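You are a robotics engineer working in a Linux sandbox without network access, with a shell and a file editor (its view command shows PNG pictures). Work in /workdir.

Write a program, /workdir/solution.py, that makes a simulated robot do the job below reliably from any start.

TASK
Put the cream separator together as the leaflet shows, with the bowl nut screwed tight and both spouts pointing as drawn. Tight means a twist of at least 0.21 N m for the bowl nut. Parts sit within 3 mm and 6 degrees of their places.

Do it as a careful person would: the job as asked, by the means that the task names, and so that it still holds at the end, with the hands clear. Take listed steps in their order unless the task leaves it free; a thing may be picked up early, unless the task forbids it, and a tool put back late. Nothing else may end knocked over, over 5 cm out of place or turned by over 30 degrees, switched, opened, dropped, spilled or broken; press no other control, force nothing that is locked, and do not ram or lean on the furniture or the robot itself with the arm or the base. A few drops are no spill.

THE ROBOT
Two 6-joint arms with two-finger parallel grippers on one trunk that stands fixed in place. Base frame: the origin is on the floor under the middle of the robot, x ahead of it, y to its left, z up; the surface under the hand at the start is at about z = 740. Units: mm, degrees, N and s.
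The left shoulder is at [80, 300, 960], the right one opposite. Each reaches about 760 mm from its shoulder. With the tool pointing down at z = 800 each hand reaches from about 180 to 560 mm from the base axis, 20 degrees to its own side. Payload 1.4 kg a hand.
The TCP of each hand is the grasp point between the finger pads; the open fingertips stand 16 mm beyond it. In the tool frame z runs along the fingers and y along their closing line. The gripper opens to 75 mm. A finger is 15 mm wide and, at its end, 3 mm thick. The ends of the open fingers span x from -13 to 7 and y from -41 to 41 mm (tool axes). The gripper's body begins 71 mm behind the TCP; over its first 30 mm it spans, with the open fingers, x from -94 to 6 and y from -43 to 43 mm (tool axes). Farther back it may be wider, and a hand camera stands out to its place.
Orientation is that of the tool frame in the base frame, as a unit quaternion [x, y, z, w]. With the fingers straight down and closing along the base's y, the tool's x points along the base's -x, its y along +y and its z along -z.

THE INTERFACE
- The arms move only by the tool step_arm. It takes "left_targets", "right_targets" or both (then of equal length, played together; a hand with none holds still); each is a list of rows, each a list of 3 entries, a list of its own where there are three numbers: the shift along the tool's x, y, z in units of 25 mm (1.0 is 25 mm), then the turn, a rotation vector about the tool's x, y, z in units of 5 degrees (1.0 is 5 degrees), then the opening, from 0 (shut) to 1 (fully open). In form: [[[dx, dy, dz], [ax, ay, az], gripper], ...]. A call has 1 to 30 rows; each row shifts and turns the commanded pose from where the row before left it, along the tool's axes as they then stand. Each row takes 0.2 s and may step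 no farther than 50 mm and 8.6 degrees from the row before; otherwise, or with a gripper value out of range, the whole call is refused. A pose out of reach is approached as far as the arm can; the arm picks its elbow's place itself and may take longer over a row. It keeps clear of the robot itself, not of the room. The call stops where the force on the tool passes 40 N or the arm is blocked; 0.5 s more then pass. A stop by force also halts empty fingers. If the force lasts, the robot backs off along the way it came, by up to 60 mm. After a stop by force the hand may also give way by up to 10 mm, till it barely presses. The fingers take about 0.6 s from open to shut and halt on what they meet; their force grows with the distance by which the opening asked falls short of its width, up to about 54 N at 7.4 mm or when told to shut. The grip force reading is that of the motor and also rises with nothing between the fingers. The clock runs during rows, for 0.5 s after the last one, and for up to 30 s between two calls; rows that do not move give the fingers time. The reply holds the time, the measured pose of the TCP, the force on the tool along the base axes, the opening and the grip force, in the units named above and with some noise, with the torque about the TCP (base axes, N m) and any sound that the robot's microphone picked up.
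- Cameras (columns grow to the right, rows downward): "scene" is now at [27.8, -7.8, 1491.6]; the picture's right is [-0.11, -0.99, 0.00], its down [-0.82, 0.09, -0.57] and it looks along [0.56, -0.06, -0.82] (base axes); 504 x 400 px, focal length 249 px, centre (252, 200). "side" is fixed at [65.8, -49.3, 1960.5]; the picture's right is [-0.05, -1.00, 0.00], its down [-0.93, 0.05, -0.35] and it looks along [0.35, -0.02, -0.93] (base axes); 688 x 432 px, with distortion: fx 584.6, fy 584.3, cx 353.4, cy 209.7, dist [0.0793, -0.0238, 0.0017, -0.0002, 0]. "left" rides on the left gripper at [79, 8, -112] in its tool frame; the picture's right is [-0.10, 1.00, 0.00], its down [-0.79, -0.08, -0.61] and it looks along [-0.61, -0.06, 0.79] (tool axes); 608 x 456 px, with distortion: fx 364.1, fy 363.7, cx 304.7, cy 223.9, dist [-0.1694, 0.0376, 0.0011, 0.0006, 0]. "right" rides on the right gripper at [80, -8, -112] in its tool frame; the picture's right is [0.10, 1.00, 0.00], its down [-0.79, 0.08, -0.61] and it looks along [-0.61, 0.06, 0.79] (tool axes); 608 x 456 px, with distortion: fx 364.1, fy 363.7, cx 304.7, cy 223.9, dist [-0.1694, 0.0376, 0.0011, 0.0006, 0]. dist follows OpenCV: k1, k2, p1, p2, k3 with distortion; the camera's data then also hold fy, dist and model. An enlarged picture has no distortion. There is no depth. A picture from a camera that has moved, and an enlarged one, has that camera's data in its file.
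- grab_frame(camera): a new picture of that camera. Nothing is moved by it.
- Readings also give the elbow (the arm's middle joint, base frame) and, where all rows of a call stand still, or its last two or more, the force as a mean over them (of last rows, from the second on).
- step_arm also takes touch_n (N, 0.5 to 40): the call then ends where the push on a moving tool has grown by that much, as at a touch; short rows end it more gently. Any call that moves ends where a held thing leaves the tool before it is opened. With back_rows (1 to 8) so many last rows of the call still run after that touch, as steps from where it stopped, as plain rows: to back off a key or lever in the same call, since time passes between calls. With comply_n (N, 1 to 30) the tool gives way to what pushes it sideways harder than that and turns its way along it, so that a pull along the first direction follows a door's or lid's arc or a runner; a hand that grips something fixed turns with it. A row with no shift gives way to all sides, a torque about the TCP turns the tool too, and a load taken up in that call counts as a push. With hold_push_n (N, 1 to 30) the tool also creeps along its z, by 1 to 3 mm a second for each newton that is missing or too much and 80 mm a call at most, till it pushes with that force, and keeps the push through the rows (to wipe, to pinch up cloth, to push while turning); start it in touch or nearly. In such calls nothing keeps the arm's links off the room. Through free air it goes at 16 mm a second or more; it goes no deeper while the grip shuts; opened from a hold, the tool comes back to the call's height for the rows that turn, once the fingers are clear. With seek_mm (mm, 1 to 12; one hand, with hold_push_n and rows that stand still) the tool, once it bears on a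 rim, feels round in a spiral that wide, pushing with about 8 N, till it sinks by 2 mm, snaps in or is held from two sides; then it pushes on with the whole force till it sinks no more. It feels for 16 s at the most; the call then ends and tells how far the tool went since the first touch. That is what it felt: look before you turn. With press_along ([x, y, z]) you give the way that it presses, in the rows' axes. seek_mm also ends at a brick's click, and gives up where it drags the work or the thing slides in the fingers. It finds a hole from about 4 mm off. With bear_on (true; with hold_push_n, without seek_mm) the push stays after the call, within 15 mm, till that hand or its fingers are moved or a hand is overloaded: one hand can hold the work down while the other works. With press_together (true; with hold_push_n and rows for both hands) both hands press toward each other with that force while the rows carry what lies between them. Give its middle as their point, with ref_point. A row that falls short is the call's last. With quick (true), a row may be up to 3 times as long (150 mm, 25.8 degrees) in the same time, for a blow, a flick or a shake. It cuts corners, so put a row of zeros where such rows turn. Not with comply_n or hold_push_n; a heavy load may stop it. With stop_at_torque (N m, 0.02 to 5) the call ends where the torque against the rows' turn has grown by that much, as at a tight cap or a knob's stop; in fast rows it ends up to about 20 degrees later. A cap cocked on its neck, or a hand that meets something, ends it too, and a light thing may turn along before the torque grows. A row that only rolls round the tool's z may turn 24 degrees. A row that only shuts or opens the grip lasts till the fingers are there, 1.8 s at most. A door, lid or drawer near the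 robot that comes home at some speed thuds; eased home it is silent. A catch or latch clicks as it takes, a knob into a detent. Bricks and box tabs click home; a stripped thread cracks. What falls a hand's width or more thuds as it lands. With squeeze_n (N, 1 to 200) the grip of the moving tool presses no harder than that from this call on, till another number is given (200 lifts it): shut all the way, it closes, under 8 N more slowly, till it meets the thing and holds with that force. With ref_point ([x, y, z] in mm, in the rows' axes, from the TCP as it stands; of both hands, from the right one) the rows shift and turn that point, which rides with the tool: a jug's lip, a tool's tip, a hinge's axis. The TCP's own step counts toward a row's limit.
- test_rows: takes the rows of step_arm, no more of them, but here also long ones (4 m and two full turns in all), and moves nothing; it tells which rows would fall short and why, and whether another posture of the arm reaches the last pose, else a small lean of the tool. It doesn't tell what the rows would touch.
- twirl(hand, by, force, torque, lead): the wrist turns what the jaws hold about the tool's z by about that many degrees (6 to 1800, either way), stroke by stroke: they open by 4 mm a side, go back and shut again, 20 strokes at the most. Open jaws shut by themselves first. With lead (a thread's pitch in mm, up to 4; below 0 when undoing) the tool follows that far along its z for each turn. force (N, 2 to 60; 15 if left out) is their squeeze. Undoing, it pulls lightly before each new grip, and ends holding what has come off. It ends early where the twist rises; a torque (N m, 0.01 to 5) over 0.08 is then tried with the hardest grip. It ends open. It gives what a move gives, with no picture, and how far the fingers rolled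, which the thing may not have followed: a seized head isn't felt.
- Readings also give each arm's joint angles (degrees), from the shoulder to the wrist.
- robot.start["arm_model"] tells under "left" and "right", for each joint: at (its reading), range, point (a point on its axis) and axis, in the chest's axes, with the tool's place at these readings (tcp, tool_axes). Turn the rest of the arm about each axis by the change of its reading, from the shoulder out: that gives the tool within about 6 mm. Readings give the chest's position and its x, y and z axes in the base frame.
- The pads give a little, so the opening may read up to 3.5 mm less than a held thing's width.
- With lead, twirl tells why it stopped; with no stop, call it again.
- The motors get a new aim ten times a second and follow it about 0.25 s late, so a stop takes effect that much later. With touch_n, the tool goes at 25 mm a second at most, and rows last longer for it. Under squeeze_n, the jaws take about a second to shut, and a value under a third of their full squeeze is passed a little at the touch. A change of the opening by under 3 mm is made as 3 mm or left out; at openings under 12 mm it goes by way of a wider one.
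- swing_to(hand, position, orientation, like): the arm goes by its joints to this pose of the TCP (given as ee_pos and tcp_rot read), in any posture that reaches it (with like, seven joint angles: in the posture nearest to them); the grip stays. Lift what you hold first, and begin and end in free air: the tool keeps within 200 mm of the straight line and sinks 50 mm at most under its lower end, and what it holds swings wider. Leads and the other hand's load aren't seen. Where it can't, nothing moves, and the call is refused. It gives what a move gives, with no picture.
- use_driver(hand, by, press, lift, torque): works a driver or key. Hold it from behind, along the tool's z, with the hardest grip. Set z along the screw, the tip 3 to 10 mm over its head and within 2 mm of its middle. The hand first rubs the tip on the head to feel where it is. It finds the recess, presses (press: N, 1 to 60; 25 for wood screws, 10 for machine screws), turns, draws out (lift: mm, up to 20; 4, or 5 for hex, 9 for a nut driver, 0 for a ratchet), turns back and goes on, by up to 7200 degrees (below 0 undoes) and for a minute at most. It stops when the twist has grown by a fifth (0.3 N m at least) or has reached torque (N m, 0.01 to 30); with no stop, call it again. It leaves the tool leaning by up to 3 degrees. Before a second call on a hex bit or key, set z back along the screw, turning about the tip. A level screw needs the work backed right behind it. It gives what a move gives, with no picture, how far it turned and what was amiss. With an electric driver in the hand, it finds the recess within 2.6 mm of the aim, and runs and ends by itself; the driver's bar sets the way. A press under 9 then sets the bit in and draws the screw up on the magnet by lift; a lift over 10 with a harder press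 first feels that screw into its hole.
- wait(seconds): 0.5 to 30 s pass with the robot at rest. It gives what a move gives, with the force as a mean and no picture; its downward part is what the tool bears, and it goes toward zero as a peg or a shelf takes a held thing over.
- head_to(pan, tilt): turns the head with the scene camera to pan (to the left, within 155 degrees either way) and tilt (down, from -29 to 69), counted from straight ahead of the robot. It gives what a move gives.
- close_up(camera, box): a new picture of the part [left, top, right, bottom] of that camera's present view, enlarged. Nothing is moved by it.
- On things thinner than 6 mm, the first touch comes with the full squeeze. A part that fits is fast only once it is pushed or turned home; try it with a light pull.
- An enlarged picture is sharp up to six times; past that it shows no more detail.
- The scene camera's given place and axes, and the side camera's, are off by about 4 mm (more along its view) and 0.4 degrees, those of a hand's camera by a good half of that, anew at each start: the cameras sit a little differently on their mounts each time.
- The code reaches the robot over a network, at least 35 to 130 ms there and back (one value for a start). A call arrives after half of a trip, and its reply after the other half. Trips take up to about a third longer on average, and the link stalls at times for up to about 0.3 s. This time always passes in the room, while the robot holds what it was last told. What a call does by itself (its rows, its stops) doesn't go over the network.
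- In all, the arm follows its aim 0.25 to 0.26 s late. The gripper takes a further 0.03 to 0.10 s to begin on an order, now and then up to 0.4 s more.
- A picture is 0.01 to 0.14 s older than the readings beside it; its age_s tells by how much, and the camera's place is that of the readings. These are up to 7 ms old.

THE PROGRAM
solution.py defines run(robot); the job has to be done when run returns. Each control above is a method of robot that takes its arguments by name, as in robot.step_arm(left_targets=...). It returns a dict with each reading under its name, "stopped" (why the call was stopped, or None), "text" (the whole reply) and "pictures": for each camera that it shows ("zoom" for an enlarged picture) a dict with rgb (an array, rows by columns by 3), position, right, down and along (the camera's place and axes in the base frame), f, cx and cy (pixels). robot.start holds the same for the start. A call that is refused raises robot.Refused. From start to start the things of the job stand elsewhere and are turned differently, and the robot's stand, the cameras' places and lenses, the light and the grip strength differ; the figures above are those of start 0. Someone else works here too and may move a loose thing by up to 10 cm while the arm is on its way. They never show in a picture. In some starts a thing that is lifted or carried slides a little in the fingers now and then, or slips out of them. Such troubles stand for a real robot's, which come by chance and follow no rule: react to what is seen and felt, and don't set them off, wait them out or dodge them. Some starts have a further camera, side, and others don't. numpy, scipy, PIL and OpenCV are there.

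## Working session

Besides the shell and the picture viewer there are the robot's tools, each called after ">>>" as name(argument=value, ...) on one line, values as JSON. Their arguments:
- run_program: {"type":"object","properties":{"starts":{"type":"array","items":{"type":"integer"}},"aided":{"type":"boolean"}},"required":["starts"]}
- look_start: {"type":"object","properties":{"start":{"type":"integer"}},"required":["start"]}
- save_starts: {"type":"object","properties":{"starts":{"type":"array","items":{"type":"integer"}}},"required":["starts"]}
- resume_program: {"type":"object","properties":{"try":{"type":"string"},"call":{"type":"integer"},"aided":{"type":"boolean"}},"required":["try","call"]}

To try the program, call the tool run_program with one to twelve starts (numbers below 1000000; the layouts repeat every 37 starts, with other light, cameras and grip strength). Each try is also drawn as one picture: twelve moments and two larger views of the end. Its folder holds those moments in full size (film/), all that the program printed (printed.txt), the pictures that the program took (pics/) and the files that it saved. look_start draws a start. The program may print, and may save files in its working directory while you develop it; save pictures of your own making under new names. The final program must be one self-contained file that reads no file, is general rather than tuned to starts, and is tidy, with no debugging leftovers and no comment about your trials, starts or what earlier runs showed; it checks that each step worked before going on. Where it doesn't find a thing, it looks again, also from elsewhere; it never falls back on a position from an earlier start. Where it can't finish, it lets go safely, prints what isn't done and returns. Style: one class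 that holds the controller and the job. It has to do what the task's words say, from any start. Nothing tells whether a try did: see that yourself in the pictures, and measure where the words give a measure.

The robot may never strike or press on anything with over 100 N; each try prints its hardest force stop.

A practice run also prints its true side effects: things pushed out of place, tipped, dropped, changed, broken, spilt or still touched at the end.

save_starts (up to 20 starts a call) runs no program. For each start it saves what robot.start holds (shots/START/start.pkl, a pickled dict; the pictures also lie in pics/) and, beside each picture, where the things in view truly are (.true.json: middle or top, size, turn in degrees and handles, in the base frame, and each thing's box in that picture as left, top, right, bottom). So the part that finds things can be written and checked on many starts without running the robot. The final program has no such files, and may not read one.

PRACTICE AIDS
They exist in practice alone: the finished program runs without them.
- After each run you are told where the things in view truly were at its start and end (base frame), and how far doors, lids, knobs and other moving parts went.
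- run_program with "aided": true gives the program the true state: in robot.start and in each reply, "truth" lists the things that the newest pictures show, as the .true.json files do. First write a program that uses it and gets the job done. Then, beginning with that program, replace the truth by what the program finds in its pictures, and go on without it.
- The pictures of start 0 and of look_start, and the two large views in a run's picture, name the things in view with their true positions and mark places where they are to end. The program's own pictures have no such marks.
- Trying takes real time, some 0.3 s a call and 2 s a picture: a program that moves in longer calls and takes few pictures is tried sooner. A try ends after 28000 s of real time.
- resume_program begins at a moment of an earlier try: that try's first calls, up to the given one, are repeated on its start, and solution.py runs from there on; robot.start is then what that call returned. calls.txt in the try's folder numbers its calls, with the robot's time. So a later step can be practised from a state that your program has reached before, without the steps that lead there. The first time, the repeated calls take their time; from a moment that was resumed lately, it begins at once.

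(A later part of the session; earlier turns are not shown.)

>>> run_program(starts=[78,80,82,75,79,83,84,85,86,87,88,89], aided=true)

```text
start 78: the program ran to its end; ended at 1719 s after 1174 calls; force stops 0; side effects: none; picture: runs/038_start78/film.png
truly, at the start (base frame, mm): bowl bottom middle [479.0, -233.0, 780.0], turned -71.0 degrees; rubber ring middle [391.0, -325.0, 751.0], turned -91.0 degrees; distributor cone middle [418.0, -431.0, 759.0], turned -53.0 degrees; cone disc middle [222.0, -243.0, 768.0], turned -95.0 degrees; cone disc middle [215.0, -325.0, 768.0], turned -95.0 degrees; cone disc middle [208.0, -406.0, 768.0], turned -95.0 degrees; cone disc middle [202.0, -488.0, 768.0], turned -95.0 degrees; cone disc middle [304.0, -250.0, 768.0], turned -95.0 degrees; cone disc middle [297.0, -332.0, 768.0], turned -95.0 degrees; cone disc middle [283.0, -495.0, 768.0], turned -95.0 degrees; necked disc middle [290.0, -413.0, 773.0], turned -95.0 degrees; bowl hood middle [536.0, -350.0, 769.0], turned 15.0 degrees; milk spout middle [631.0, 60.0, 769.0], turned 5.0 degrees; cream spout middle [224.0, 304.0, 757.0], turned -57.0 degrees; float chamber middle [351.0, 74.0, 761.0], turned 62.0 degrees; float middle [229.0, -73.0, 753.0], turned -106.0 degrees
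truly, at the end (base frame, mm): bowl bottom middle [400.0, -70.0, 886.0], turned -37.0 degrees; rubber ring middle [400.0, -69.0, 853.0], turned 6.0 degrees; distributor cone middle [400.0, -70.0, 882.0], turned -15.0 degrees; cone disc middle [401.0, -70.0, 878.0], turned -15.0 degrees; cone disc middle [401.0, -70.0, 881.0], turned -135.0 degrees; cone disc middle [400.0, -70.0, 884.0], turned -15.0 degrees; cone disc middle [401.0, -70.0, 887.0], turned -62.0 degrees; cone disc middle [401.0, -71.0, 869.0], turned -85.0 degrees; cone disc middle [400.0, -70.0, 872.0], turned -78.0 degrees; cone disc middle [400.0, -70.0, 875.0], turned -36.0 degrees; necked disc middle [400.0, -70.0, 895.0], turned -56.0 degrees; bowl hood middle [400.0, -69.0, 884.0], turned 11.0 degrees; milk spout middle [400.0, -38.0, 874.0], turned 89.0 degrees; cream spout middle [433.0, -64.0, 914.0], turned 11.0 degrees; float chamber middle [401.0, -70.0, 945.0], turned 53.0 degrees; float middle [402.0, -71.0, 947.0], turned -159.0 degrees
exc 19

start 80: the program ran to its end; ended at 1834 s after 1408 calls; force stops 0; side effects: none; picture: runs/038_start80/film.png
truly, at the start (base frame, mm): bowl bottom middle [479.0, -128.0, 780.0], turned -88.0 degrees; rubber ring middle [511.0, -258.0, 751.0], turned -83.0 degrees; distributor cone middle [465.0, -354.0, 759.0], turned -122.0 degrees; cone disc middle [279.0, -112.0, 768.0], turned -96.0 degrees; cone disc middle [270.0, -194.0, 768.0], turned -96.0 degrees; cone disc middle [261.0, -275.0, 768.0], turned -96.0 degrees; cone disc middle [253.0, -357.0, 768.0], turned -96.0 degrees; cone disc middle [361.0, -121.0, 768.0], turned -96.0 degrees; cone disc middle [352.0, -202.0, 768.0], turned -96.0 degrees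; cone disc middle [334.0, -365.0, 768.0], turned -96.0 degrees; necked disc middle [343.0, -284.0, 773.0], turned -96.0 degrees; bowl hood middle [592.0, -49.0, 769.0], turned -104.0 degrees; milk spout middle [563.0, 195.0, 769.0], turned 20.0 degrees; cream spout middle [363.0, 529.0, 757.0], turned 91.0 degrees; float chamber middle [326.0, 203.0, 761.0], turned 111.0 degrees; float middle [404.0, 339.0, 753.0], turned -155.0 degrees
truly, at the end (base frame, mm): bowl bottom middle [450.0, 30.0, 886.0], turned -37.0 degrees; rubber ring middle [449.0, 29.0, 853.0], turned -149.0 degrees; distributor cone middle [450.0, 30.0, 882.0], turned -76.0 degrees; cone disc middle [450.0, 31.0, 878.0], turned -110.0 degrees; cone disc middle [450.0, 30.0, 881.0], turned -63.0 degrees; cone disc middle [450.0, 31.0, 884.0], turned -140.0 degrees; cone disc middle [450.0, 30.0, 887.0], turned -120.0 degrees; cone disc middle [450.0, 31.0, 869.0], turned -92.0 degrees; cone disc middle [450.0, 30.0, 872.0], turned -77.0 degrees; cone disc middle [450.0, 30.0, 875.0], turned -49.0 degrees; necked disc middle [450.0, 30.0, 895.0], turned -27.0 degrees; bowl hood middle [449.0, 30.0, 884.0], turned -97.0 degrees; milk spout middle [450.0, 63.0, 874.0], turned 88.0 degrees; cream spout middle [448.0, -4.0, 914.0], turned -92.0 degrees; float chamber middle [450.0, 29.0, 945.0], turned 105.0 degrees; float middle [449.0, 31.0, 947.0], turned 160.0 degrees
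fitted 19

start 82: the program ran to its end; ended at 6779 s after 829 calls; force stops 0; side effects: sep feeder on the floor; sep disc3 on the floor; picture: runs/038_start82/film.png
truly, at the start (base frame, mm): bowl bottom middle [666.0, -173.0, 780.0], turned -24.0 degrees; rubber ring middle [542.0, -421.0, 751.0], turned -79.0 degrees; distributor cone middle [475.0, -545.0, 759.0], turned -59.0 degrees; cone disc middle [305.0, -317.0, 768.0], turned -89.0 degrees; cone disc middle [306.0, -399.0, 768.0], turned -89.0 degrees; cone disc middle [307.0, -481.0, 768.0], turned -89.0 degrees; cone disc middle [309.0, -563.0, 768.0], turned -89.0 degrees; cone disc middle [386.0, -316.0, 768.0], turned -89.0 degrees; cone disc middle [388.0, -398.0, 768.0], turned -89.0 degrees; cone disc middle [391.0, -562.0, 768.0], turned -89.0 degrees; necked disc middle [389.0, -480.0, 773.0], turned -89.0 degrees; bowl hood middle [556.0, -270.0, 769.0], turned -93.0 degrees; milk spout middle [680.0, -4.0, 769.0], turned -148.0 degrees; cream spout middle [340.0, 323.0, 757.0], turned 95.0 degrees; float chamber middle [309.0, 112.0, 761.0], turned -137.0 degrees; float middle [356.0, -65.0, 753.0], turned 111.0 degrees
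truly, at the end (base frame, mm): bowl bottom middle [500.0, -120.0, 886.0], turned -28.0 degrees; rubber ring middle [501.0, -120.0, 853.0], turned 2.0 degrees; distributor cone middle [-122.0, -490.0, 19.0], turned 20.0 degrees; cone disc middle [305.0, -317.0, 768.0], turned -89.0 degrees; cone disc middle [306.0, -399.0, 768.0], turned -89.0 degrees; cone disc middle [-30.0, -292.0, 5.0], turned 135.0 degrees; cone disc middle [309.0, -563.0, 768.0], turned -89.0 degrees; cone disc middle [386.0, -316.0, 768.0], turned -89.0 degrees; cone disc middle [388.0, -398.0, 768.0], turned -89.0 degrees; cone disc middle [391.0, -562.0, 768.0], turned -89.0 degrees; necked disc middle [389.0, -480.0, 773.0], turned -89.0 degrees; bowl hood middle [556.0, -270.0, 769.0], turned -93.0 degrees; milk spout middle [680.0, -4.0, 769.0], turned -148.0 degrees; cream spout middle [340.0, 323.0, 757.0], turned 95.0 degrees; float chamber middle [309.0, 112.0, 761.0], turned -137.0 degrees; float middle [356.0, -65.0, 753.0], turned 111.0 degrees
exc 2

start 75: the program ran to its end; ended at 1923 s after 1412 calls; force stops 0; side effects: none; picture: runs/038_start75/film.png
truly, at the start (base frame, mm): bowl bottom middle [500.0, -180.0, 780.0], turned -82.0 degrees; rubber ring middle [552.0, -318.0, 751.0], turned -103.0 degrees; distributor cone middle [652.0, -285.0, 759.0], turned 166.0 degrees; cone disc middle [330.0, -217.0, 768.0], turned -90.0 degrees; cone disc middle [330.0, -299.0, 768.0], turned -90.0 degrees; cone disc middle [330.0, -381.0, 768.0], turned -90.0 degrees; cone disc middle [329.0, -463.0, 768.0], turned -90.0 degrees; cone disc middle [412.0, -218.0, 768.0], turned -90.0 degrees; cone disc middle [412.0, -300.0, 768.0], turned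 -90.0 degrees; cone disc middle [411.0, -464.0, 768.0], turned -90.0 degrees; necked disc middle [412.0, -382.0, 773.0], turned -90.0 degrees; bowl hood middle [704.0, -66.0, 769.0], turned -152.0 degrees; milk spout middle [666.0, 166.0, 769.0], turned -36.0 degrees; cream spout middle [357.0, 379.0, 757.0], turned -86.0 degrees; float chamber middle [340.0, 194.0, 761.0], turned -113.0 degrees; float middle [486.0, 190.0, 753.0], turned -26.0 degrees
truly, at the end (base frame, mm): bowl bottom middle [500.0, -20.0, 886.0], turned -97.0 degrees; rubber ring middle [499.0, -21.0, 853.0], turned -135.0 degrees; distributor cone middle [500.0, -20.0, 882.0], turned -176.0 degrees; cone disc middle [500.0, -19.0, 878.0], turned -112.0 degrees; cone disc middle [501.0, -20.0, 881.0], turned -31.0 degrees; cone disc middle [500.0, -20.0, 884.0], turned -91.0 degrees; cone disc middle [500.0, -20.0, 887.0], turned -41.0 degrees; cone disc middle [500.0, -20.0, 869.0], turned -86.0 degrees; cone disc middle [500.0, -19.0, 872.0], turned -104.0 degrees; cone disc middle [501.0, -20.0, 875.0], turned -54.0 degrees; necked disc middle [500.0, -19.0, 895.0], turned -115.0 degrees; bowl hood middle [499.0, -20.0, 884.0], turned -164.0 degrees; milk spout middle [500.0, 13.0, 874.0], turned 90.0 degrees; cream spout middle [500.0, -53.0, 914.0], turned -90.0 degrees; float chamber middle [501.0, -19.0, 945.0], turned -133.0 degrees; float middle [501.0, -20.0, 947.0], turned -56.0 degrees
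fitted 19

start 79: the program ran to its end; ended at 2064 s after 1534 calls; force stops 0; side effects: none; picture: runs/038_start79/film.png
truly, at the start (base frame, mm): bowl bottom middle [638.0, -75.0, 780.0], turned -14.0 degrees; rubber ring middle [500.0, -243.0, 751.0], turned -76.0 degrees; distributor cone middle [594.0, -237.0, 759.0], turned -39.0 degrees; cone disc middle [261.0, -195.0, 768.0], turned -83.0 degrees; cone disc middle [271.0, -276.0, 768.0], turned -83.0 degrees; cone disc middle [280.0, -357.0, 768.0], turned -83.0 degrees; cone disc middle [290.0, -439.0, 768.0], turned -83.0 degrees; cone disc middle [342.0, -185.0, 768.0], turned -83.0 degrees; cone disc middle [352.0, -266.0, 768.0], turned -83.0 degrees; cone disc middle [371.0, -429.0, 768.0], turned -83.0 degrees; necked disc middle [361.0, -348.0, 773.0], turned -83.0 degrees; bowl hood middle [545.0, -138.0, 769.0], turned 172.0 degrees; milk spout middle [577.0, 221.0, 769.0], turned 93.0 degrees; cream spout middle [331.0, 378.0, 757.0], turned -154.0 degrees; float chamber middle [280.0, 188.0, 761.0], turned -173.0 degrees; float middle [313.0, 60.0, 753.0], turned 174.0 degrees
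truly, at the end (base frame, mm): bowl bottom middle [450.0, 30.0, 886.0], turned 23.0 degrees; rubber ring middle [450.0, 29.0, 853.0], turned -22.0 degrees; distributor cone middle [450.0, 30.0, 882.0], turned -24.0 degrees; cone disc middle [450.0, 30.0, 887.0], turned -55.0 degrees; cone disc middle [450.0, 30.0, 884.0], turned -55.0 degrees; cone disc middle [450.0, 30.0, 881.0], turned -116.0 degrees; cone disc middle [451.0, 31.0, 878.0], turned -68.0 degrees; cone disc middle [450.0, 30.0, 875.0], turned -67.0 degrees; cone disc middle [450.0, 30.0, 872.0], turned -73.0 degrees; cone disc middle [450.0, 30.0, 869.0], turned -22.0 degrees; necked disc middle [451.0, 30.0, 895.0], turned -37.0 degrees; bowl hood middle [450.0, 30.0, 884.0], turned 154.0 degrees; milk spout middle [451.0, 63.0, 874.0], turned 89.0 degrees; cream spout middle [451.0, -3.0, 914.0], turned -91.0 degrees; float chamber middle [452.0, 30.0, 945.0], turned 156.0 degrees; float middle [452.0, 30.0, 947.0], turned -169.0 degrees
fitted 19

start 83: the program ran to its end; ended at 1829 s after 1195 calls; force stops 0; side effects: none; picture: runs/038_start83/film.png
truly, at the start (base frame, mm): bowl bottom middle [468.0, -62.0, 780.0], turned -88.0 degrees; rubber ring middle [476.0, -161.0, 751.0], turned -118.0 degrees; distributor cone middle [530.0, -272.0, 759.0], turned -110.0 degrees; cone disc middle [257.0, -123.0, 768.0], turned -92.0 degrees; cone disc middle [255.0, -205.0, 768.0], turned -92.0 degrees; cone disc middle [252.0, -287.0, 768.0], turned -92.0 degrees; cone disc middle [250.0, -369.0, 768.0], turned -92.0 degrees; cone disc middle [339.0, -125.0, 768.0], turned -92.0 degrees; cone disc middle [337.0, -207.0, 768.0], turned -92.0 degrees; cone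 disc middle [332.0, -371.0, 768.0], turned -92.0 degrees; necked disc middle [334.0, -289.0, 773.0], turned -92.0 degrees; bowl hood middle [570.0, -84.0, 769.0], turned -3.0 degrees; milk spout middle [587.0, 249.0, 769.0], turned -1.0 degrees; cream spout middle [302.0, 451.0, 757.0], turned -80.0 degrees; float chamber middle [322.0, 250.0, 761.0], turned -66.0 degrees; float middle [267.0, 11.0, 753.0], turned -93.0 degrees
truly, at the end (base frame, mm): bowl bottom middle [450.0, 80.0, 886.0], turned -97.0 degrees; rubber ring middle [450.0, 80.0, 853.0], turned -160.0 degrees; distributor cone middle [450.0, 80.0, 882.0], turned -90.0 degrees; cone disc middle [450.0, 79.0, 878.0], turned -75.0 degrees; cone disc middle [450.0, 80.0, 881.0], turned -75.0 degrees; cone disc middle [451.0, 80.0, 884.0], turned -146.0 degrees; cone disc middle [450.0, 79.0, 887.0], turned -124.0 degrees; cone disc middle [451.0, 79.0, 869.0], turned -92.0 degrees; cone disc middle [450.0, 80.0, 872.0], turned -37.0 degrees; cone disc middle [451.0, 79.0, 875.0], turned -21.0 degrees; necked disc middle [451.0, 80.0, 895.0], turned -113.0 degrees; bowl hood middle [449.0, 80.0, 884.0], turned 3.0 degrees; milk spout middle [451.0, 113.0, 874.0], turned 89.0 degrees; cream spout middle [449.0, 48.0, 914.0], turned -90.0 degrees; float chamber middle [449.0, 81.0, 945.0], turned -65.0 degrees; float middle [449.0, 79.0, 947.0], turned -33.0 degrees
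fitted 19
exc 18

start 84: the program ran to its end; ended at 1943 s after 1440 calls; force stops 0; side effects: none; picture: runs/038_start84/film.png
truly, at the start (base frame, mm): bowl bottom middle [458.0, 176.0, 780.0], turned -104.0 degrees; rubber ring middle [443.0, -166.0, 751.0], turned -107.0 degrees; distributor cone middle [512.0, -305.0, 759.0], turned 136.0 degrees; cone disc middle [254.0, -142.0, 768.0], turned -87.0 degrees; cone disc middle [258.0, -223.0, 768.0], turned -87.0 degrees; cone disc middle [261.0, -305.0, 768.0], turned -87.0 degrees; cone disc middle [265.0, -387.0, 768.0], turned -87.0 degrees; cone disc middle [336.0, -138.0, 768.0], turned -87.0 degrees; cone disc middle [340.0, -220.0, 768.0], turned -87.0 degrees; cone disc middle [347.0, -384.0, 768.0], turned -87.0 degrees; necked disc middle [343.0, -302.0, 773.0], turned -87.0 degrees; bowl hood middle [587.0, -82.0, 769.0], turned -91.0 degrees; milk spout middle [654.0, 161.0, 769.0], turned 34.0 degrees; cream spout middle [261.0, 430.0, 757.0], turned -101.0 degrees; float chamber middle [300.0, 244.0, 761.0], turned -80.0 degrees; float middle [283.0, 28.0, 753.0], turned 43.0 degrees
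truly, at the end (base frame, mm): bowl bottom middle [450.0, 30.0, 886.0], turned -97.0 degrees; rubber ring middle [449.0, 29.0, 853.0], turned -130.0 degrees; distributor cone middle [450.0, 30.0, 882.0], turned 176.0 degrees; cone disc middle [450.0, 29.0, 887.0], turned -59.0 degrees; cone disc middle [451.0, 29.0, 884.0], turned -48.0 degrees; cone disc middle [450.0, 30.0, 881.0], turned -130.0 degrees; cone disc middle [450.0, 29.0, 878.0], turned -90.0 degrees; cone disc middle [450.0, 30.0, 875.0], turned -58.0 degrees; cone disc middle [451.0, 29.0, 872.0], turned -33.0 degrees; cone disc middle [451.0, 30.0, 869.0], turned -31.0 degrees; necked disc middle [450.0, 29.0, 895.0], turned -31.0 degrees; bowl hood middle [450.0, 30.0, 884.0], turned -75.0 degrees; milk spout middle [451.0, 64.0, 874.0], turned 88.0 degrees; cream spout middle [449.0, -1.0, 914.0], turned -91.0 degrees; float chamber middle [450.0, 32.0, 945.0], turned -71.0 degrees; float middle [449.0, 31.0, 947.0], turned 74.0 degrees
fitted 19

start 85: the program ran to its end; ended at 1920 s after 1331 calls; force stops 0; side effects: none; picture: runs/038_start85/film.png
truly, at the start (base frame, mm): bowl bottom middle [471.0, -123.0, 780.0], turned 65.0 degrees; rubber ring middle [463.0, -272.0, 751.0], turned -107.0 degrees; distributor cone middle [539.0, -422.0, 759.0], turned -6.0 degrees; cone disc middle [255.0, -164.0, 768.0], turned -91.0 degrees; cone disc middle [254.0, -246.0, 768.0], turned -91.0 degrees; cone disc middle [253.0, -328.0, 768.0], turned -91.0 degrees; cone disc middle [252.0, -410.0, 768.0], turned -91.0 degrees; cone disc middle [337.0, -165.0, 768.0], turned -91.0 degrees; cone disc middle [336.0, -247.0, 768.0], turned -91.0 degrees; cone disc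 middle [334.0, -411.0, 768.0], turned -91.0 degrees; necked disc middle [335.0, -329.0, 773.0], turned -91.0 degrees; bowl hood middle [601.0, -324.0, 769.0], turned -120.0 degrees; milk spout middle [585.0, 229.0, 769.0], turned -5.0 degrees; cream spout middle [306.0, 531.0, 757.0], turned 97.0 degrees; float chamber middle [387.0, 208.0, 761.0], turned -2.0 degrees; float middle [311.0, 34.0, 753.0], turned 87.0 degrees
truly, at the end (base frame, mm): bowl bottom middle [450.0, 30.0, 886.0], turned 83.0 degrees; rubber ring middle [449.0, 30.0, 853.0], turned -125.0 degrees; distributor cone middle [450.0, 29.0, 882.0], turned 43.0 degrees; cone disc middle [450.0, 29.0, 878.0], turned -64.0 degrees; cone disc middle [450.0, 30.0, 881.0], turned -68.0 degrees; cone disc middle [451.0, 30.0, 884.0], turned -137.0 degrees; cone disc middle [451.0, 29.0, 887.0], turned -90.0 degrees; cone disc middle [451.0, 29.0, 869.0], turned -66.0 degrees; cone disc middle [450.0, 30.0, 872.0], turned -36.0 degrees; cone disc middle [451.0, 30.0, 875.0], turned -31.0 degrees; necked disc middle [451.0, 30.0, 895.0], turned -100.0 degrees; bowl hood middle [449.0, 30.0, 884.0], turned -87.0 degrees; milk spout middle [450.0, 64.0, 874.0], turned 90.0 degrees; cream spout middle [449.0, -2.0, 914.0], turned -91.0 degrees; float chamber middle [449.0, 31.0, 945.0], turned -13.0 degrees; float middle [447.0, 31.0, 947.0], turned 107.0 degrees
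fitted 19

start 86: the program ran to its end; ended at 1854 s after 1405 calls; force stops 0; side effects: none; picture: runs/038_start86/film.png
truly, at the start (base frame, mm): bowl bottom middle [559.0, -222.0, 780.0], turned 127.0 degrees; rubber ring middle [468.0, -385.0, 751.0], turned -91.0 degrees; distributor cone middle [547.0, -446.0, 759.0], turned 173.0 degrees; cone disc middle [291.0, -256.0, 768.0], turned -91.0 degrees; cone disc middle [289.0, -338.0, 768.0], turned -91.0 degrees; cone disc middle [287.0, -420.0, 768.0], turned -91.0 degrees; cone disc middle [285.0, -502.0, 768.0], turned -91.0 degrees; cone disc middle [373.0, -258.0, 768.0], turned -91.0 degrees; cone disc middle [371.0, -340.0, 768.0], turned -91.0 degrees; cone disc middle [367.0, -504.0, 768.0], turned -91.0 degrees; necked disc middle [369.0, -422.0, 773.0], turned -91.0 degrees; bowl hood middle [584.0, -359.0, 769.0], turned 42.0 degrees; milk spout middle [508.0, 78.0, 769.0], turned 9.0 degrees; cream spout middle [373.0, 281.0, 757.0], turned 173.0 degrees; float chamber middle [308.0, 43.0, 761.0], turned 170.0 degrees; float middle [279.0, -152.0, 753.0], turned -98.0 degrees
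truly, at the end (base frame, mm): bowl bottom middle [450.0, -120.0, 886.0], turned 143.0 degrees; rubber ring middle [450.0, -121.0, 853.0], turned 31.0 degrees; distributor cone middle [450.0, -121.0, 882.0], turned -156.0 degrees; cone disc middle [450.0, -121.0, 878.0], turned -103.0 degrees; cone disc middle [450.0, -120.0, 881.0], turned -41.0 degrees; cone disc middle [450.0, -121.0, 884.0], turned -102.0 degrees; cone disc middle [450.0, -120.0, 887.0], turned -34.0 degrees; cone disc middle [450.0, -121.0, 869.0], turned -83.0 degrees; cone disc middle [451.0, -121.0, 872.0], turned -88.0 degrees; cone disc middle [451.0, -120.0, 875.0], turned -44.0 degrees; necked disc middle [450.0, -120.0, 895.0], turned -60.0 degrees; bowl hood middle [450.0, -121.0, 884.0], turned 60.0 degrees; milk spout middle [450.0, -87.0, 874.0], turned 89.0 degrees; cream spout middle [449.0, -153.0, 914.0], turned -91.0 degrees; float chamber middle [451.0, -120.0, 945.0], turned 148.0 degrees; float middle [449.0, -120.0, 947.0], turned -120.0 degrees
fitted 19

start 87: the program ran to its end; ended at 788 s after 385 calls; force stops 0; side effects: sep bowl is still touched; sep feeder is still touched; picture: runs/038_start87/film.png
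truly, at the start (base frame, mm): bowl bottom middle [639.0, -30.0, 780.0], turned 165.0 degrees; rubber ring middle [576.0, -223.0, 751.0], turned -99.0 degrees; distributor cone middle [481.0, -237.0, 759.0], turned -124.0 degrees; cone disc middle [274.0, -127.0, 768.0], turned -90.0 degrees; cone disc middle [274.0, -209.0, 768.0], turned -90.0 degrees; cone disc middle [274.0, -291.0, 768.0], turned -90.0 degrees; cone disc middle [274.0, -373.0, 768.0], turned -90.0 degrees; cone disc middle [356.0, -128.0, 768.0], turned -90.0 degrees; cone disc middle [356.0, -210.0, 768.0], turned -90.0 degrees; cone disc middle [356.0, -374.0, 768.0], turned -90.0 degrees; necked disc middle [356.0, -292.0, 773.0], turned -90.0 degrees; bowl hood middle [451.0, -372.0, 769.0], turned 99.0 degrees; milk spout middle [618.0, 244.0, 769.0], turned 8.0 degrees; cream spout middle [311.0, 433.0, 757.0], turned -104.0 degrees; float chamber middle [384.0, 217.0, 761.0], turned 120.0 degrees; float middle [295.0, 71.0, 753.0], turned 175.0 degrees
truly, at the end (base frame, mm): bowl bottom middle [380.0, 428.0, 780.0], turned -102.0 degrees; rubber ring middle [379.0, 428.0, 747.0], turned -77.0 degrees; distributor cone middle [380.0, 428.0, 777.0], turned -109.0 degrees; cone disc middle [274.0, -127.0, 768.0], turned -90.0 degrees; cone disc middle [274.0, -209.0, 768.0], turned -90.0 degrees; cone disc middle [274.0, -291.0, 768.0], turned -90.0 degrees; cone disc middle [274.0, -373.0, 768.0], turned -90.0 degrees; cone disc middle [410.0, 374.0, 745.0], turned 117.0 degrees; cone disc middle [356.0, -210.0, 768.0], turned -90.0 degrees; cone disc middle [356.0, -374.0, 768.0], turned -90.0 degrees; necked disc middle [356.0, -292.0, 773.0], turned -90.0 degrees; bowl hood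 middle [451.0, -372.0, 769.0], turned 99.0 degrees; milk spout middle [618.0, 244.0, 769.0], turned 8.0 degrees; cream spout middle [293.0, 437.0, 757.0], turned -102.0 degrees; float chamber middle [384.0, 217.0, 761.0], turned 120.0 degrees; float middle [295.0, 71.0, 753.0], turned 175.0 degrees
exc 3

start 88: the program ran to its end; ended at 2054 s after 1424 calls; force stops 0; side effects: none; picture: runs/038_start88/film.png
truly, at the start (base frame, mm): bowl bottom middle [609.0, -213.0, 780.0], turned 137.0 degrees; rubber ring middle [504.0, -339.0, 751.0], turned -70.0 degrees; distributor cone middle [535.0, -546.0, 759.0], turned 34.0 degrees; cone disc middle [327.0, -237.0, 768.0], turned -90.0 degrees; cone disc middle [327.0, -319.0, 768.0], turned -90.0 degrees; cone disc middle [327.0, -401.0, 768.0], turned -90.0 degrees; cone disc middle [327.0, -483.0, 768.0], turned -90.0 degrees; cone disc middle [409.0, -237.0, 768.0], turned -90.0 degrees; cone disc middle [409.0, -319.0, 768.0], turned -90.0 degrees; cone disc middle [409.0, -483.0, 768.0], turned -90.0 degrees; necked disc middle [409.0, -401.0, 773.0], turned -90.0 degrees; bowl hood middle [628.0, -341.0, 769.0], turned -80.0 degrees; milk spout middle [619.0, 124.0, 769.0], turned 22.0 degrees; cream spout middle [341.0, 301.0, 757.0], turned 158.0 degrees; float chamber middle [328.0, 89.0, 761.0], turned -115.0 degrees; float middle [266.0, -92.0, 753.0], turned -46.0 degrees
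truly, at the end (base frame, mm): bowl bottom middle [500.0, -70.0, 886.0], turned 143.0 degrees; rubber ring middle [499.0, -70.0, 853.0], turned 30.0 degrees; distributor cone middle [500.0, -70.0, 882.0], turned 75.0 degrees; cone disc middle [501.0, -70.0, 878.0], turned -88.0 degrees; cone disc middle [500.0, -69.0, 881.0], turned -41.0 degrees; cone disc middle [500.0, -69.0, 884.0], turned -89.0 degrees; cone disc middle [500.0, -69.0, 887.0], turned -41.0 degrees; cone disc middle [499.0, -70.0, 869.0], turned -81.0 degrees; cone disc middle [500.0, -69.0, 872.0], turned -86.0 degrees; cone disc middle [500.0, -69.0, 875.0], turned -49.0 degrees; necked disc middle [500.0, -70.0, 895.0], turned 125.0 degrees; bowl hood middle [499.0, -70.0, 884.0], turned -163.0 degrees; milk spout middle [499.0, -37.0, 874.0], turned 91.0 degrees; cream spout middle [501.0, -102.0, 914.0], turned -90.0 degrees; float chamber middle [502.0, -69.0, 945.0], turned -148.0 degrees; float middle [502.0, -70.0, 947.0], turned -86.0 degrees
fitted 19

start 89: the program ran to its end; ended at 1890 s after 1474 calls; force stops 0; side effects: none; picture: runs/038_start89/film.png
truly, at the start (base frame, mm): bowl bottom middle [510.0, -60.0, 780.0], turned 155.0 degrees; rubber ring middle [513.0, -162.0, 751.0], turned -75.0 degrees; distributor cone middle [617.0, -196.0, 759.0], turned -17.0 degrees; cone disc middle [325.0, -92.0, 768.0], turned -90.0 degrees; cone disc middle [325.0, -174.0, 768.0], turned -90.0 degrees; cone disc middle [324.0, -256.0, 768.0], turned -90.0 degrees; cone disc middle [324.0, -338.0, 768.0], turned -90.0 degrees; cone disc middle [407.0, -92.0, 768.0], turned -90.0 degrees; cone disc middle [407.0, -174.0, 768.0], turned -90.0 degrees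; cone disc middle [406.0, -338.0, 768.0], turned -90.0 degrees; necked disc middle [406.0, -256.0, 773.0], turned -90.0 degrees; bowl hood middle [614.0, -89.0, 769.0], turned 173.0 degrees; milk spout middle [650.0, 190.0, 769.0], turned -135.0 degrees; cream spout middle [380.0, 452.0, 757.0], turned -108.0 degrees; float chamber middle [352.0, 254.0, 761.0], turned 38.0 degrees; float middle [334.0, 57.0, 753.0], turned 164.0 degrees
truly, at the end (base frame, mm): bowl bottom middle [500.0, 80.0, 886.0], turned -157.0 degrees; rubber ring middle [500.0, 81.0, 853.0], turned -8.0 degrees; distributor cone middle [500.0, 80.0, 882.0], turned 12.0 degrees; cone disc middle [500.0, 80.0, 878.0], turned -62.0 degrees; cone disc middle [500.0, 81.0, 881.0], turned -62.0 degrees; cone disc middle [500.0, 81.0, 884.0], turned -118.0 degrees; cone disc middle [499.0, 81.0, 887.0], turned 8.0 degrees; cone disc middle [501.0, 80.0, 869.0], turned -77.0 degrees; cone disc middle [500.0, 80.0, 872.0], turned -21.0 degrees; cone disc middle [500.0, 80.0, 875.0], turned -44.0 degrees; necked disc middle [500.0, 80.0, 895.0], turned -103.0 degrees; bowl hood middle [500.0, 81.0, 884.0], turned -23.0 degrees; milk spout middle [500.0, 113.0, 874.0], turned 89.0 degrees; cream spout middle [497.0, 46.0, 914.0], turned -91.0 degrees; float chamber middle [497.0, 79.0, 945.0], turned 7.0 degrees; float middle [497.0, 80.0, 947.0], turned 172.0 degrees
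fitted 19
```

```bash
cd /workdir/dev; cp sol_036.py ../solution.py; for s in 78 82 87 83; do echo == $s; grep -n '!!\|Error\|search\|install' ../runs/038_start$s/log.txt | grep -v "install \(disc\|neck\|hood\|nut\)$" | cut -c1-200 | head -30; done; grep -h FINAL ../runs/038_*/log.txt | cut -d' ' -f3- | cut -c1-170
```

```text
== 78
4:#64 190s install bottom
32:#96 243s install ring
59:#132 294s install cone
379:#530 809s   !! grip RuntimeError('the fingers missed it')
385:#534 816s   !! grip RuntimeError('it is not where it was expected')
388:#536 818s  search hood
606:#802 1212s install milk
669:#889 1321s install cream
701:#939 1383s install chamber
728:#975 1436s install float
761:#1024 1494s install tank
766:#1028 1507s   !! grip RuntimeError('it is not where it was expected')
769:#1030 1509s  search tank
813:#1093 1618s install plug
869:#1174 1714s  !! aim RuntimeError('a pose is out of reach')
888:RuntimeError: a pose is out of reach
== 82
4:#63 186s install bottom
37:#103 251s install ring
64:#143 304s install cone
74:#155 329s   !! put_on RuntimeError('stopped in row 11 (right hand): the held thing left the tool; the commanded pose is now the measured one')
77:#157 332s  search cone
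95:#186 402s   !! grip RuntimeError('the fingers missed it')
101:#190 411s   !! grip RuntimeError('it is not where it was expected')
104:#192 414s  search cone
190:#233 798s    !! inspect RuntimeError('stopped in row 1 (right hand): the held thing left the tool; the commanded pose is now the measured one')
193:#235 800s  search cone
303:#291 1313s  search cone
409:#339 1813s  search cone
517:#391 2377s  search cone
623:#439 2924s  search cone
731:#491 3408s  search cone
839:#543 3923s  search cone
945:#591 4449s  search cone
1051:#639 4923s  search cone
1157:#687 5408s  search cone
1263:#735 5860s  search cone
1369:#783 6318s  search cone
1473:#829 6779s  !! install RuntimeError('cone: it is not to be found')
1476:    for k in PARTS[len(A.stack)-1:UPTO]:A.install(k)
1481:  File "solution.py", line 1882, in install
1483:RuntimeError: cone: it is not to be found
== 87
4:#63 186s install bottom
63:#129 284s install ring
91:#159 326s install cone
155:#238 431s   !! accept RuntimeError('it is not where it was expected')
159:#240 434s  search disc
178:#265 514s   !! grip RuntimeError('the hand is held back')
184:#269 532s   !! grip RuntimeError('it has been moved')
192:#278 549s   !! grip RuntimeError('the hand is held back')
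200:#287 564s   !! grip RuntimeError('the hand is held back')
208:#296 585s   !! grip RuntimeError('the hand is held back')
216:#305 606s   !! grip RuntimeError('the hand is held back')
224:#314 622s   !! grip RuntimeError('the hand is held back')
232:#322 637s   !! grip RuntimeError('the hand is held back')
240:#332 658s   !! grip RuntimeError('the hand is held back')
248:#342 682s   !! grip RuntimeError('the hand is held back')
256:#351 704s   !! grip RuntimeError('the hand is held back')
265:#363 736s   !! grip RuntimeError('the fingers missed it')
273:#371 758s   !! grip RuntimeError('the hand is held back')
282:#385 788s   !! grip RuntimeError('the fingers missed it')
283:#385 788s  !! install RuntimeError('disc: the fingers missed it')
286:    for k in PARTS[len(A.stack)-1:UPTO]:A.install(k)
291:  File "solution.py", line 1882, in install
293:RuntimeError: disc: the fingers missed it
== 83
4:#63 186s install bottom
37:#99 248s install ring
72:#142 320s install cone
412:#568 888s   !! put_on RuntimeError('stopped in row 8 (left hand): the held thing left the tool; the commanded pose is now the measured one')
415:#570 890s  search nut
435:#598 950s   !! put_on RuntimeError('stopped in row 6 (left hand): the held thing left the tool; the commanded pose is now the measured one')
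438:#600 952s  search nut
654:#862 1340s install milk
685:#909 1397s install cream
714:#943 1448s install chamber
739:#982 1498s install float
746:#988 1513s   !! grip RuntimeError('the fingers missed it')
752:#992 1521s   !! grip RuntimeError('it is not where it was expected')
755:#994 1524s  search float
797:#1059 1645s install tank
830:#1104 1709s install plug
893:#1195 1829s   !! align RuntimeError('stopped in row 3 (left hand): the held thing left the tool; the commanded pose is now the measured one')
930:RuntimeError: stopped in row 3 (left hand): the held thing left the tool; the commanded pose is now the measured one
FINAL drop [-0.9  0.1] [-0.6 -0.5] [-0.7  0.5] plug [ -2.2   0.5 230.1] lean [-0.5  0. ] true [0. 0.] [0. 0.]
FINAL set [-2.4 -0.5] [-3.2 -1.2] [-3.8 -1.9] plug [ -5.7  -2.2 230.1] lean [0.2 0.3] true [-3. -1.] [-3. -1.]
FINAL drop [-1.4  0.5] [-1.1  0.2] [ 0.5 -0. ] plug [ -1.   -0.1 230.1] lean [ 0.2 -0.5] true [-1.  1.] [-1.  0.]
FINAL set [-1.1 -0.3] [-1.1 -0.2] [0.  0.8] plug [ -1.2   0.6 230.3] lean [-0.2  0.2] true [0. 0.] [ 0. -1.]
FINAL drop [-0.2  0.5] [0.  0.6] [-0.7 -0. ] plug [ -2.1   0.  230.2] lean [-0.1 -0.3] true [1. 1.] [1. 0.]
FINAL drop [-2.   0.3] [-2.2 -0.3] [-1.1  0.3] plug [ -2.9  -0.4 231.2] lean [-0.5 -0.5] true [-1. -1.] [-2. -2.]
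FINAL set [ 0.3 -0.1] [-0.2  0.8] [0.1 1.3] plug [ -1.2   0.9 230.7] lean [ 0.5 -0.1] true [1. 0.] [ 0. -1.]
FINAL drop [ 0.2 -0.4] [0.1 0.2] [1.2 0.2] plug [ -0.3  -0.2 230.9] lean [-0.8  0.3] true [ 1. -1.] [ 1. -2.]
FINAL set [-2.2  0.8] [-1.8 -0.1] [-0.1  0.2] plug [  1.   -0.9 233.7] lean [ 1.1 -0.6] true [-1.  0.] [-1. -1.]
FINAL drop [1.1 0.7] [1.4 0.9] [1.3 0.8] plug [  4.2   0.  231.5] lean [-0.2 -1.7] true [2. 0.] [2. 0.]
FINAL drop [-0.8  1.1] [-0.1  0.5] [-0.1 -0.7] plug [ -1.2  -0.2 229.9] lean [-0.2  0.1] true [0. 1.] [0. 1.]
FINAL set [-1.5 -0.1] [-1.1 -1.7] [-2.  1.] plug [ -0.2   1.6 234.1] lean [ 0.5 -2.3] true [-1. -1.] [-1.  0.]
FINAL drop [-0.9  0.1] [-0.6 -0.9] [-1.7  0.4] plug [ -0.3   0.5 233.1] lean [ 0.6 -2.3] true [-1.  0.] [-1.  0.]
FINAL set [0.1 1. ] [-0.5  0.1] [-0.8  0.4] plug [ -2.    0.7 230. ] lean [0. 0.] true [0. 0.] [-2.  0.]
FINAL drop [-0.6 -0.6] [-0.7 -0.6] [-0.4 -0.6] plug [ -1.4  -0.4 230.3] lean [-0.1 -0.6] true [ 0. -1.] [-1.  1.]
FINAL drop [-0.1  0.3] [-0.2  1.2] [-0.2  1.3] plug [ -0.8   1.5 229.9] lean [-0.4  0.7] true [0. 1.] [0. 1.]
FINAL drop [0.2 1.7] [0.5 1.1] [-0.1  0.9] plug [ -1.5   1.2 229.9] lean [-0.4  0.4] true [1. 2.] [0. 2.]
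FINAL set [-1.7  1.3] [-2.3  0.2] [-1.4  0.7] plug [ -1.8   0.9 229.8] lean [0.3 0.2] true [-2.  1.] [-4.  0.]
FINAL drop [0.1 0.5] [0.4 0.6] [ 0.3 -0.6] plug [ -0.5   0.  229.8] lean [0.2 0.2] true [0. 1.] [-2. -1.]
FINAL set [0.2 1. ] [0.8 0.9] [1.  0.5] plug [  3.5   1.6 233.2] lean [-0.4 -1.3] true [1. 1.] [-1.  0.]
FINAL drop [-0.6  1.8] [-0.1  1.1] [0.1 0.4] plug [  2.8   1.6 233.1] lean [-0.1  0.6] true [0. 2.] [-1.  1.]
FINAL drop [0.9 1.6] [1.  0.5] [0.8 1.2] plug [  0.1   1.8 229.6] lean [-0.1  0.3] true [1. 1.] [0. 2.]
FINAL set [0.2 1.4] [-0.5  1.7] [-0.9  1.7] plug [ -1.    3.1 229.8] lean [-0.6 -0.1] true [-1.  2.] [-2.  2.]
FINAL drop [-0.1  1.5] [-0.3 -0.2] [-0.6 -1. ] plug [ -1.    0.3 229.5] lean [ 0.  -0.1] true [0. 1.] [-1.  1.]
FINAL set [0.3 1.2] [0.4 0.2] [0.7 1. ] plug [  0.3   1.8 229.7] lean [-0.5  0. ] true [0. 2.] [-1.  2.]
FINAL drop [-1.   1.3] [-1.1 -0.2] [-1.  0.] plug [ -2.    0.6 229.6] lean [-0.1  0.3] true [-1.  1.] [-3.  1.]
FINAL drop [0.2 0.7] [ 0.8 -0.1] [ 1.6 -0.3] plug [  0.9  -0.5 229.8] lean [-0.2 -0.6] true [1. 0.] [-1.  1.]
FINAL set [0.1 0.2] [-0.  -0.6] [-0.1 -1.3] plug [ -1.3  -1.2 230.3] lean [ 0.3 -0.6] true [0. 0.] [-1.  1.]
FINAL drop [ 1.  -0.7] [ 1.5 -1.4] [-2.4  0.1] plug [  1.3  -1.4 233.7] lean [1.8 0.1] true [2. 0.] [0. 0.]
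FINAL set [-0.8 -0.8] [-0.  -1.1] [-0.5 -1.1] plug [  2.3  -2.6 233.8] lean [0.2 0.7] true [ 0. -1.] [-2.  0.]
FINAL drop [ 0.3 -0. ] [ 0.9 -0.2] [ 1.4 -0.3] plug [  1.1  -0.4 229.9] lean [-0.5 -0. ] true [1. 0.] [-1.  0.]
FINAL drop [-0.7  1.1] [0.1 0.7] [ 0.1 -0.6] plug [ -1.1  -0.3 230. ] lean [-0.3 -0.7] true [1. 1.] [1. 1.]
FINAL set [-0.7  1.1] [-0.2  0.1] [-0.5 -1. ] plug [ -1.8  -0.8 229.8] lean [0.5 0.1] true [0. 1.] [0. 0.]
FINAL drop [-0.8  0.9] [0.2 0. ] [-0.2  0.2] plug [ -1.3   0.5 230. ] lean [ 0.1 -0.2] true [1. 1.] [1. 0.]
FINAL set [-0.2  0.8] [ 0.8 -0.3] [ 0.4 -0.3] plug [ -0.8   0.  229.8] lean [ 0.  -0.1] true [1. 0.] [1. 0.]
FINAL drop [0.4 1.3] [ 0.9 -0.2] [-0.2 -0.4] plug [ -0.8   0.3 229.6] lean [-0.4 -0.2] true [2. 1.] [2. 0.]
FINAL drop [-0. -1.] [ 0.1 -0.6] [-0.1 -0.6] plug [ -2.1  -0.6 230.1] lean [-0.7  0.3] true [1. 0.] [2. 1.]
FINAL set [0.1 0.4] [ 0.1 -0.2] [-0.2 -0.2] plug [  2.5   2.  233.6] lean [-0.2 -1.4] true [1. 1.] [2. 2.]
FINAL drop [-0.5 -0. ] [-0.8 -0.8] [ 0.1 -0.6] plug [ -0.5   0.4 233.5] lean [ 0.4 -0.3] true [0. 0.] [0. 1.]
FINAL set [-2.6 -1.1] [-2.8 -1.9] [-2.2  0.3] plug [ -4.6   0.1 233.9] lean [ 0.4 -1.6] true [-2. -1.] [-2.  0.]
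FINAL drop [-2.9 -0.9] [-3.2 -1.7] [-2.3 -1.2] plug [ -4.9  -1.6 233.7] lean [-0.1  0.8] true [-3. -1.] [-3.  0.]
```

```bash
cd /workdir/dev; cat lg.sh; sh lg.sh 038_start87 63 270 190 | grep -v "settle\| stack " | head -150
```

```text
# lg.sh run lo hi
awk -v lo=$2 -v hi=$3 '{n=substr($1,2)+0; if(substr($1,1,1)!="#")n=l; l=n; if(n>=lo&&n<=hi)print}' /workdir/runs/$1/log.txt | sed 's/  */ /g; s/ [0-9]*s / /; s/RuntimeError//; s/\[ /[/g; s/ T\[[^]]*\]//' | cut -c1-${4:-140}
#63 missing [] [446.5 34.3 740. ] 0.19
#63 install bottom
#63 plan bottom -> r t45 s0 h20 y50 c2.3
#63 grip bottom r t45 s0 h20 y50 c2.3
#64 work_fingers left 14.00 -> 14.20
#66 see bottom pic67 0.47 [190.2 -59.6 0.3] lean [0. 0.] d [1.3 0.7 0.3] 0
#74 work_fingers right 0 200 -> 13.00
#76 see bottom pic77 0.48 [182.3 -63.7 9.5] lean [2.2 1.2] d [0.5 0.2 1.3] 0
#76 put_on bottom r t45 s0 h20 y50 c2.3
#77 align bottom r t45 s0 h20 y50 c2.3 126
#79 see bottom pic80 0.50 0.58 [3.4 -5.2 140.4] lean [-0.6 -0. ] d [-0. 0.1 0.1] 0
#81 lower bottom [446.5 34.3 846. ]
#82 at [-0.1 0.1 123.4] lean [-0.2 -0. ] F[0.2 0.2 -0.6] o13.0
#83 at [-0.3 0. 120.6] lean [-0.2 -0. ] F[0.7 -1.1 -0.2] o13.0
#84 at [-1.1 -0.2 114.3] lean [0.4 0.2] F[-1.9 -1. -1.6] o13.0
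#85 at [0.5 1.3 114.2] lean [-0. -0.3] F[1. -1. -0.9] o13.0
#86 at [-0.2 0.9 110.1] lean [-0. -0.4] F[0.9 0.3 -0.5] o13.0
#87 at [0.2 1.2 106.4] lean [-0.1 -0.3] F[-1.2 -1.7 2.1] o13.0
#88 lower -> True
#88 let_go bottom
#89 work_fingers right 42 -> 42.00
#93 see bottom pic94 0.49 0.42 [-1.1 3.9 108.2] lean [-0.2 0.2]
#93 accept bottom -> False
#93 plan bottom -> l t25 s0 h-40 y80 c0.7
#93 grip bottom l t25 s0 h-40 y80 c0.7
#95 work_fingers right 14.00 -> 14.00
#98 see bottom pic99 0.59 0.60 [0.1 0.1 106.4] lean [-0.1 -0.2]
#105 work_fingers left 0 200 -> 13.00
#107 see bottom pic108 0.52 [-3.9 2.9 126.4] lean [1.2 -1.3] d [-0. 0.1 0.1] 0
#107 put_on bottom l t25 s0 h-40 y80 c0.7
#107 align bottom l t25 s0 h-40 y80 c0.7 126
#109 see bottom pic110 0.52 0.65 [-4. 2.7 125.8] lean [0.9 -1. ] d [0.2 -0.3 -0.4] 0
#112 lower bottom [446.5 34.3 846. ]
#113 at [-0.3 -0.6 124.6] lean [0.1 -0.1] F[-0.2 0.4 -1.2] o13.0
#114 at [-0.4 -0.2 122.7] lean [0.1 -0.2] F[-0.4 0. -1.7] o13.0
#115 at [-0.7 0.1 118. ] lean [0.2 -0.1] F[-0.1 -0.8 -0.8] o13.0
#116 at [-0.5 -0.1 113.7] lean [0. -0.] F[0.2 0.5 -0.8] o13.0
#117 at [0.3 0.2 112.1] lean [-0.3 -0.1] F[0.4 0.4 2.6] o13.0
#118 at [0.3 0.1 111.4] lean [-0.4 -0. ] F[-0.3 0.9 6.3] o13.0
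#119 at [-0. 0.4 111.3] lean [-0.5 -0.5] F[-0.4 -0.3 5.1] o13.0
#120 at [0.1 -0.2 111.3] lean [-0.4 0.1] F[-0.3 -0.2 5.6] o13.0
#121 at [-1.3 -1.5 111. ] lean [0.1 0.3] F[-1.3 0.2 2.3] o13.0
#122 at [-0.1 -0.2 110.4] lean [0.2 0.3] F[-3.6 1.7 2. ] o13.0
#123 at [0.4 -0.4 104.7] lean [-0.1 0.4] F[-3.2 3.1 2.8] o13.0
#124 lower -> True
#124 let_go bottom
#125 work_fingers left 42 -> 42.00
#129 see bottom pic130 0.59 0.60 [0.1 -0.1 106.3] lean [-0. -0.1]
#129 accept bottom -> True
#129 install ring
#129 plan ring -> r t40 s-1 h70 y-30 c10.5
#129 grip ring r t40 s-1 h70 y-30 c10.5
#131 work_fingers left 14.00 -> 14.00
#133 see ring pic134 0.76 [126.2 -251.1 9.1] lean [-0. 0.] d [0.9 1.3 0.1] 0
#140 work_fingers right 0 10 -> 5.00
#142 see ring pic143 0.60 [126.1 -249.5 31. ] lean [0.9 -0.2] d [2.2 1.8 -0.1] 1
#142 put_on ring r t40 s-1 h70 y-30 c10.5
#143 align ring r t40 s-1 h70 y-30 c10.5 192
#145 see ring pic146 0.61 0.57 [-0.7 -4.1 204.5] lean [-0.6 -0.1] d [-0.6 -0.8 0.3] 1
#147 align ring r t40 s-1 h70 y-30 c10.5 131
#150 see ring pic151 0.53 0.42 [-0.1 -0.6 131.8] lean [-0.1 0.1] d [-0.1 -0.6 0.3] 0
#150 lower ring [446.5 34.3 861.5]
#151 at [-0.1 -0.1 127.9] lean [0. 0.1] F[-0.7 -1.6 0.4] o5.0
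#152 at [1.1 0.8 125.4] lean [0. -0.1] F[0.1 0.6 1.4] o5.0
#153 at [0.5 0.6 123.1] lean [0.1 -0. ] F[0. 0.1 1.7] o5.0
#154 lower -> True
#154 let_go ring
#155 work_fingers right 15 -> 15.00
#159 see ring pic160 0.63 0.72 [-0.1 0.8 110.5] lean [0.3 0.1]
#159 accept ring -> True
#159 install cone
#159 plan cone -> r t30 s0 h20 y20 c0.8
#159 grip cone r t30 s0 h20 y20 c0.8
#161 see cone pic162 0.62 [31.7 -265.8 -0. ] lean [0. 0.] d [0.4 0.5 -0. ] 0
#169 work_fingers right 0 25 -> 20.00
#171 see cone pic172 0.51 [30.8 -265.8 24.9] lean [0.3 -0.1] d [1. 0.5 0.3] 0
#171 put_on cone r t30 s0 h20 y20 c0.8
#172 align cone r t30 s0 h20 y20 c0.8 188
#174 see cone pic175 0.60 0.41 [-0.1 -0.8 198.5] lean [0.1 1.2] d [1.2 1.4 -1.3] 1
#179 lower cone [446.5 34.3 862.8]
#180 at [0.8 0.5 187.3] lean [-0.2 -0.3] F[2.2 2.7 2. ] o20.0
#181 at [-0.4 -0.5 184.3] lean [0.1 -0.1] F[1.2 1.1 0.3] o20.0
#182 at [-0. 0. 180.2] lean [0. -0.2] F[1.4 1.3 1.1] o20.0
#183 at [0.4 0.2 177.2] lean [-0. -0.2] F[0.5 0. 1.3] o20.0
#184 at [0.5 0.2 174.3] lean [-0.1 -0.2] F[1.5 1.4 0.8] o20.0
#185 at [0.5 0.2 166.7] lean [-0.1 -0.2] F[-0.2 0.4 1.2] o20.0
#186 at [0.3 -0.1 158.7] lean [-0.1 -0.3] F[-2.9 -1.8 0.1] o20.0
#187 at [0.5 0.4 151.5] lean [-0.2 -0.2] F[-2.3 -2.4 0.2] o20.0
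#188 at [0.8 0.3 142.9] lean [-0. -0.1] F[-0.4 -0.1 0.2] o20.0
#189 at [0.6 -0.1 133.8] lean [-0. -0.1] F[0.2 0.3 1.2] o20.0
#190 at [0.5 -0.1 124.9] lean [-0.1 -0.1] F[-0.6 -0.4 0.1] o20.0
#191 at [0.8 0.7 122.9] lean [-0.2 -0.3] F[-2.3 -1.2 0.4] o20.0
#192 lower -> True
#192 let_go cone
#193 work_fingers right 45 -> 45.00
#197 see cone pic198 0.65 0.63 [0.3 0.4 122.9] lean [-0.3 0.8]
#197 accept cone -> True
#197 install disc
#197 plan disc -> l t25 s0 h-60 y20 c4.2
#197 grip disc l t25 s0 h-60 y20 c4.2
#199 work_fingers right 14.00 -> 14.00
#201 see disc pic202 0.83 [-93.2 -157.3 23. ] lean [0. -0.] d [-0.2 0.4 -0. ] 0
#208 work_fingers left 0 18 -> 50.80
#210 see disc pic211 0.63 [-94.3 -157.3 45.7] lean [0.8 -1.3] d [0.2 0. -0.1] 1
#210 put_on disc l t25 s0 h-60 y20 c4.2
#211 align disc l t25 s0 h-60 y20 c4.2 188
#213 see disc pic214 0.60 0.39 [-2.5 -1.9 200.8] lean [0.2 -0.2] d [0.6 -0.6 -0.6] 0
#216 align disc l t25 s0 h-60 y20 c4.2 160
#219 see disc pic220 0.59 0.51 [0.6 0. 163.9] lean [0.4 -0.5] d [-0.1 0. -0.2] 1
#223 lower disc [446.5 34.3 867. ]
#224 at [0.2 0.2 160.4] lean [-0.1 0.1] F[-0.3 -0.6 0.3] o50.8
#225 at [0.2 0.2 157.3] lean [-0.2 0.1] F[-0.6 0.1 0. ] o50.8
#226 at [-0.1 0.3 155.1] lean [-0.2 0.2] F[-1.1 0.3 0.1] o50.8
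#227 at [-0.5 0.2 152.5] lean [0.1 -0. ] F[1.3 -0.5 -0.2] o50.8
#228 at [0.7 -0.2 148.6] lean [-0.2 0.2] F[0.7 -0.5 1. ] o50.8
#229 at [0.3 0.2 141.1] lean [-0. 0.] F[1. -0.9 0.1] o50.8
#230 at [-0.2 0.3 132.4] lean [0.1 -0. ] F[0.5 0.2 1.1] o50.8
#231 at [0.3 0.4 124.4] lean [0.1 -0.1] F[1. -0.7 1.2] o50.8
#232 lower -> True
#232 let_go disc
#234 work_fingers left 66 -> 58.50
#238 see disc pic239 0.22 0.18 [-2.8 4.3 168.9] lean [0.5 1.6]
#238 !! accept ('it is not where it was expected')
#238 accept disc -> EXC
#238 recover disc
#239 work_fingers left 66 -> 58.50
#240 search disc
#242 TEXT ['heard: thud, thud']
#243 work_fingers left 14.00 -> 50.20
#245 see disc pic246 0.03 0.09 [-1.5 2.9 141.1] lean [-0.2 1.8]
#254 tumble pic247 0.62 [394.2 443.9 764.9] lean 102 dir 46 cpu 4
#254 tumble pic247 0.36 [389.4 447.5 766.6] lean 91 dir 68 cpu 5
#254 tumble pic247 0.40 [369.2 426.5 761. ] lean 124 dir -147 cpu 4
#254 tumble pic247 0.06 [635.1 -28.1 760.8] lean 129 dir -178 cpu 5
#254 tumble pic247 0.44 [390.2 412.9 761.4] lean 119 dir -91 cpu 5
#254 tumble pic247 0.56 [375.7 424.5 799.3] lean 95 dir 48 cpu 5
#254 inspect pic247 disc
#258 tumble pic259 0.54 [397.1 445.1 745.6] lean 168 dir 21 cpu 10
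#258 plan disc -> l t145 s0 h95 y24 c61.9 cr relay [424.6 349.4 766. ] lean 90
#258 grip disc l t145 s0 h95 y24 c61.9 cr relay [424.6 349.4 766. ] lean 90
#259 TEXT ['heard: thud']
#260 see disc pic261 0.71 [-52.8 414.9 12.8] lean [8.5 -1.3] d [-2.5 4.5 0. ] 6
#265 !! grip ('the hand is held back')
#265 recover disc
#266 work_fingers left 66 -> 66.00
#267 plan disc -> l t140 s0 h40 y22 c57.2 cr relay [424.6 349.4 766. ] lean 90
#267 grip disc l t140 s0 h40 y22 c57.2 cr relay [424.6 349.4 766. ] lean 90
#269 see disc pic270 0.84 [-62.8 404.8 12.8] lean [8.9 -4. ] d [-9.9 -10.1 -0.1] 3
#269 !! grip ('it has been moved')
#269 recover disc
```

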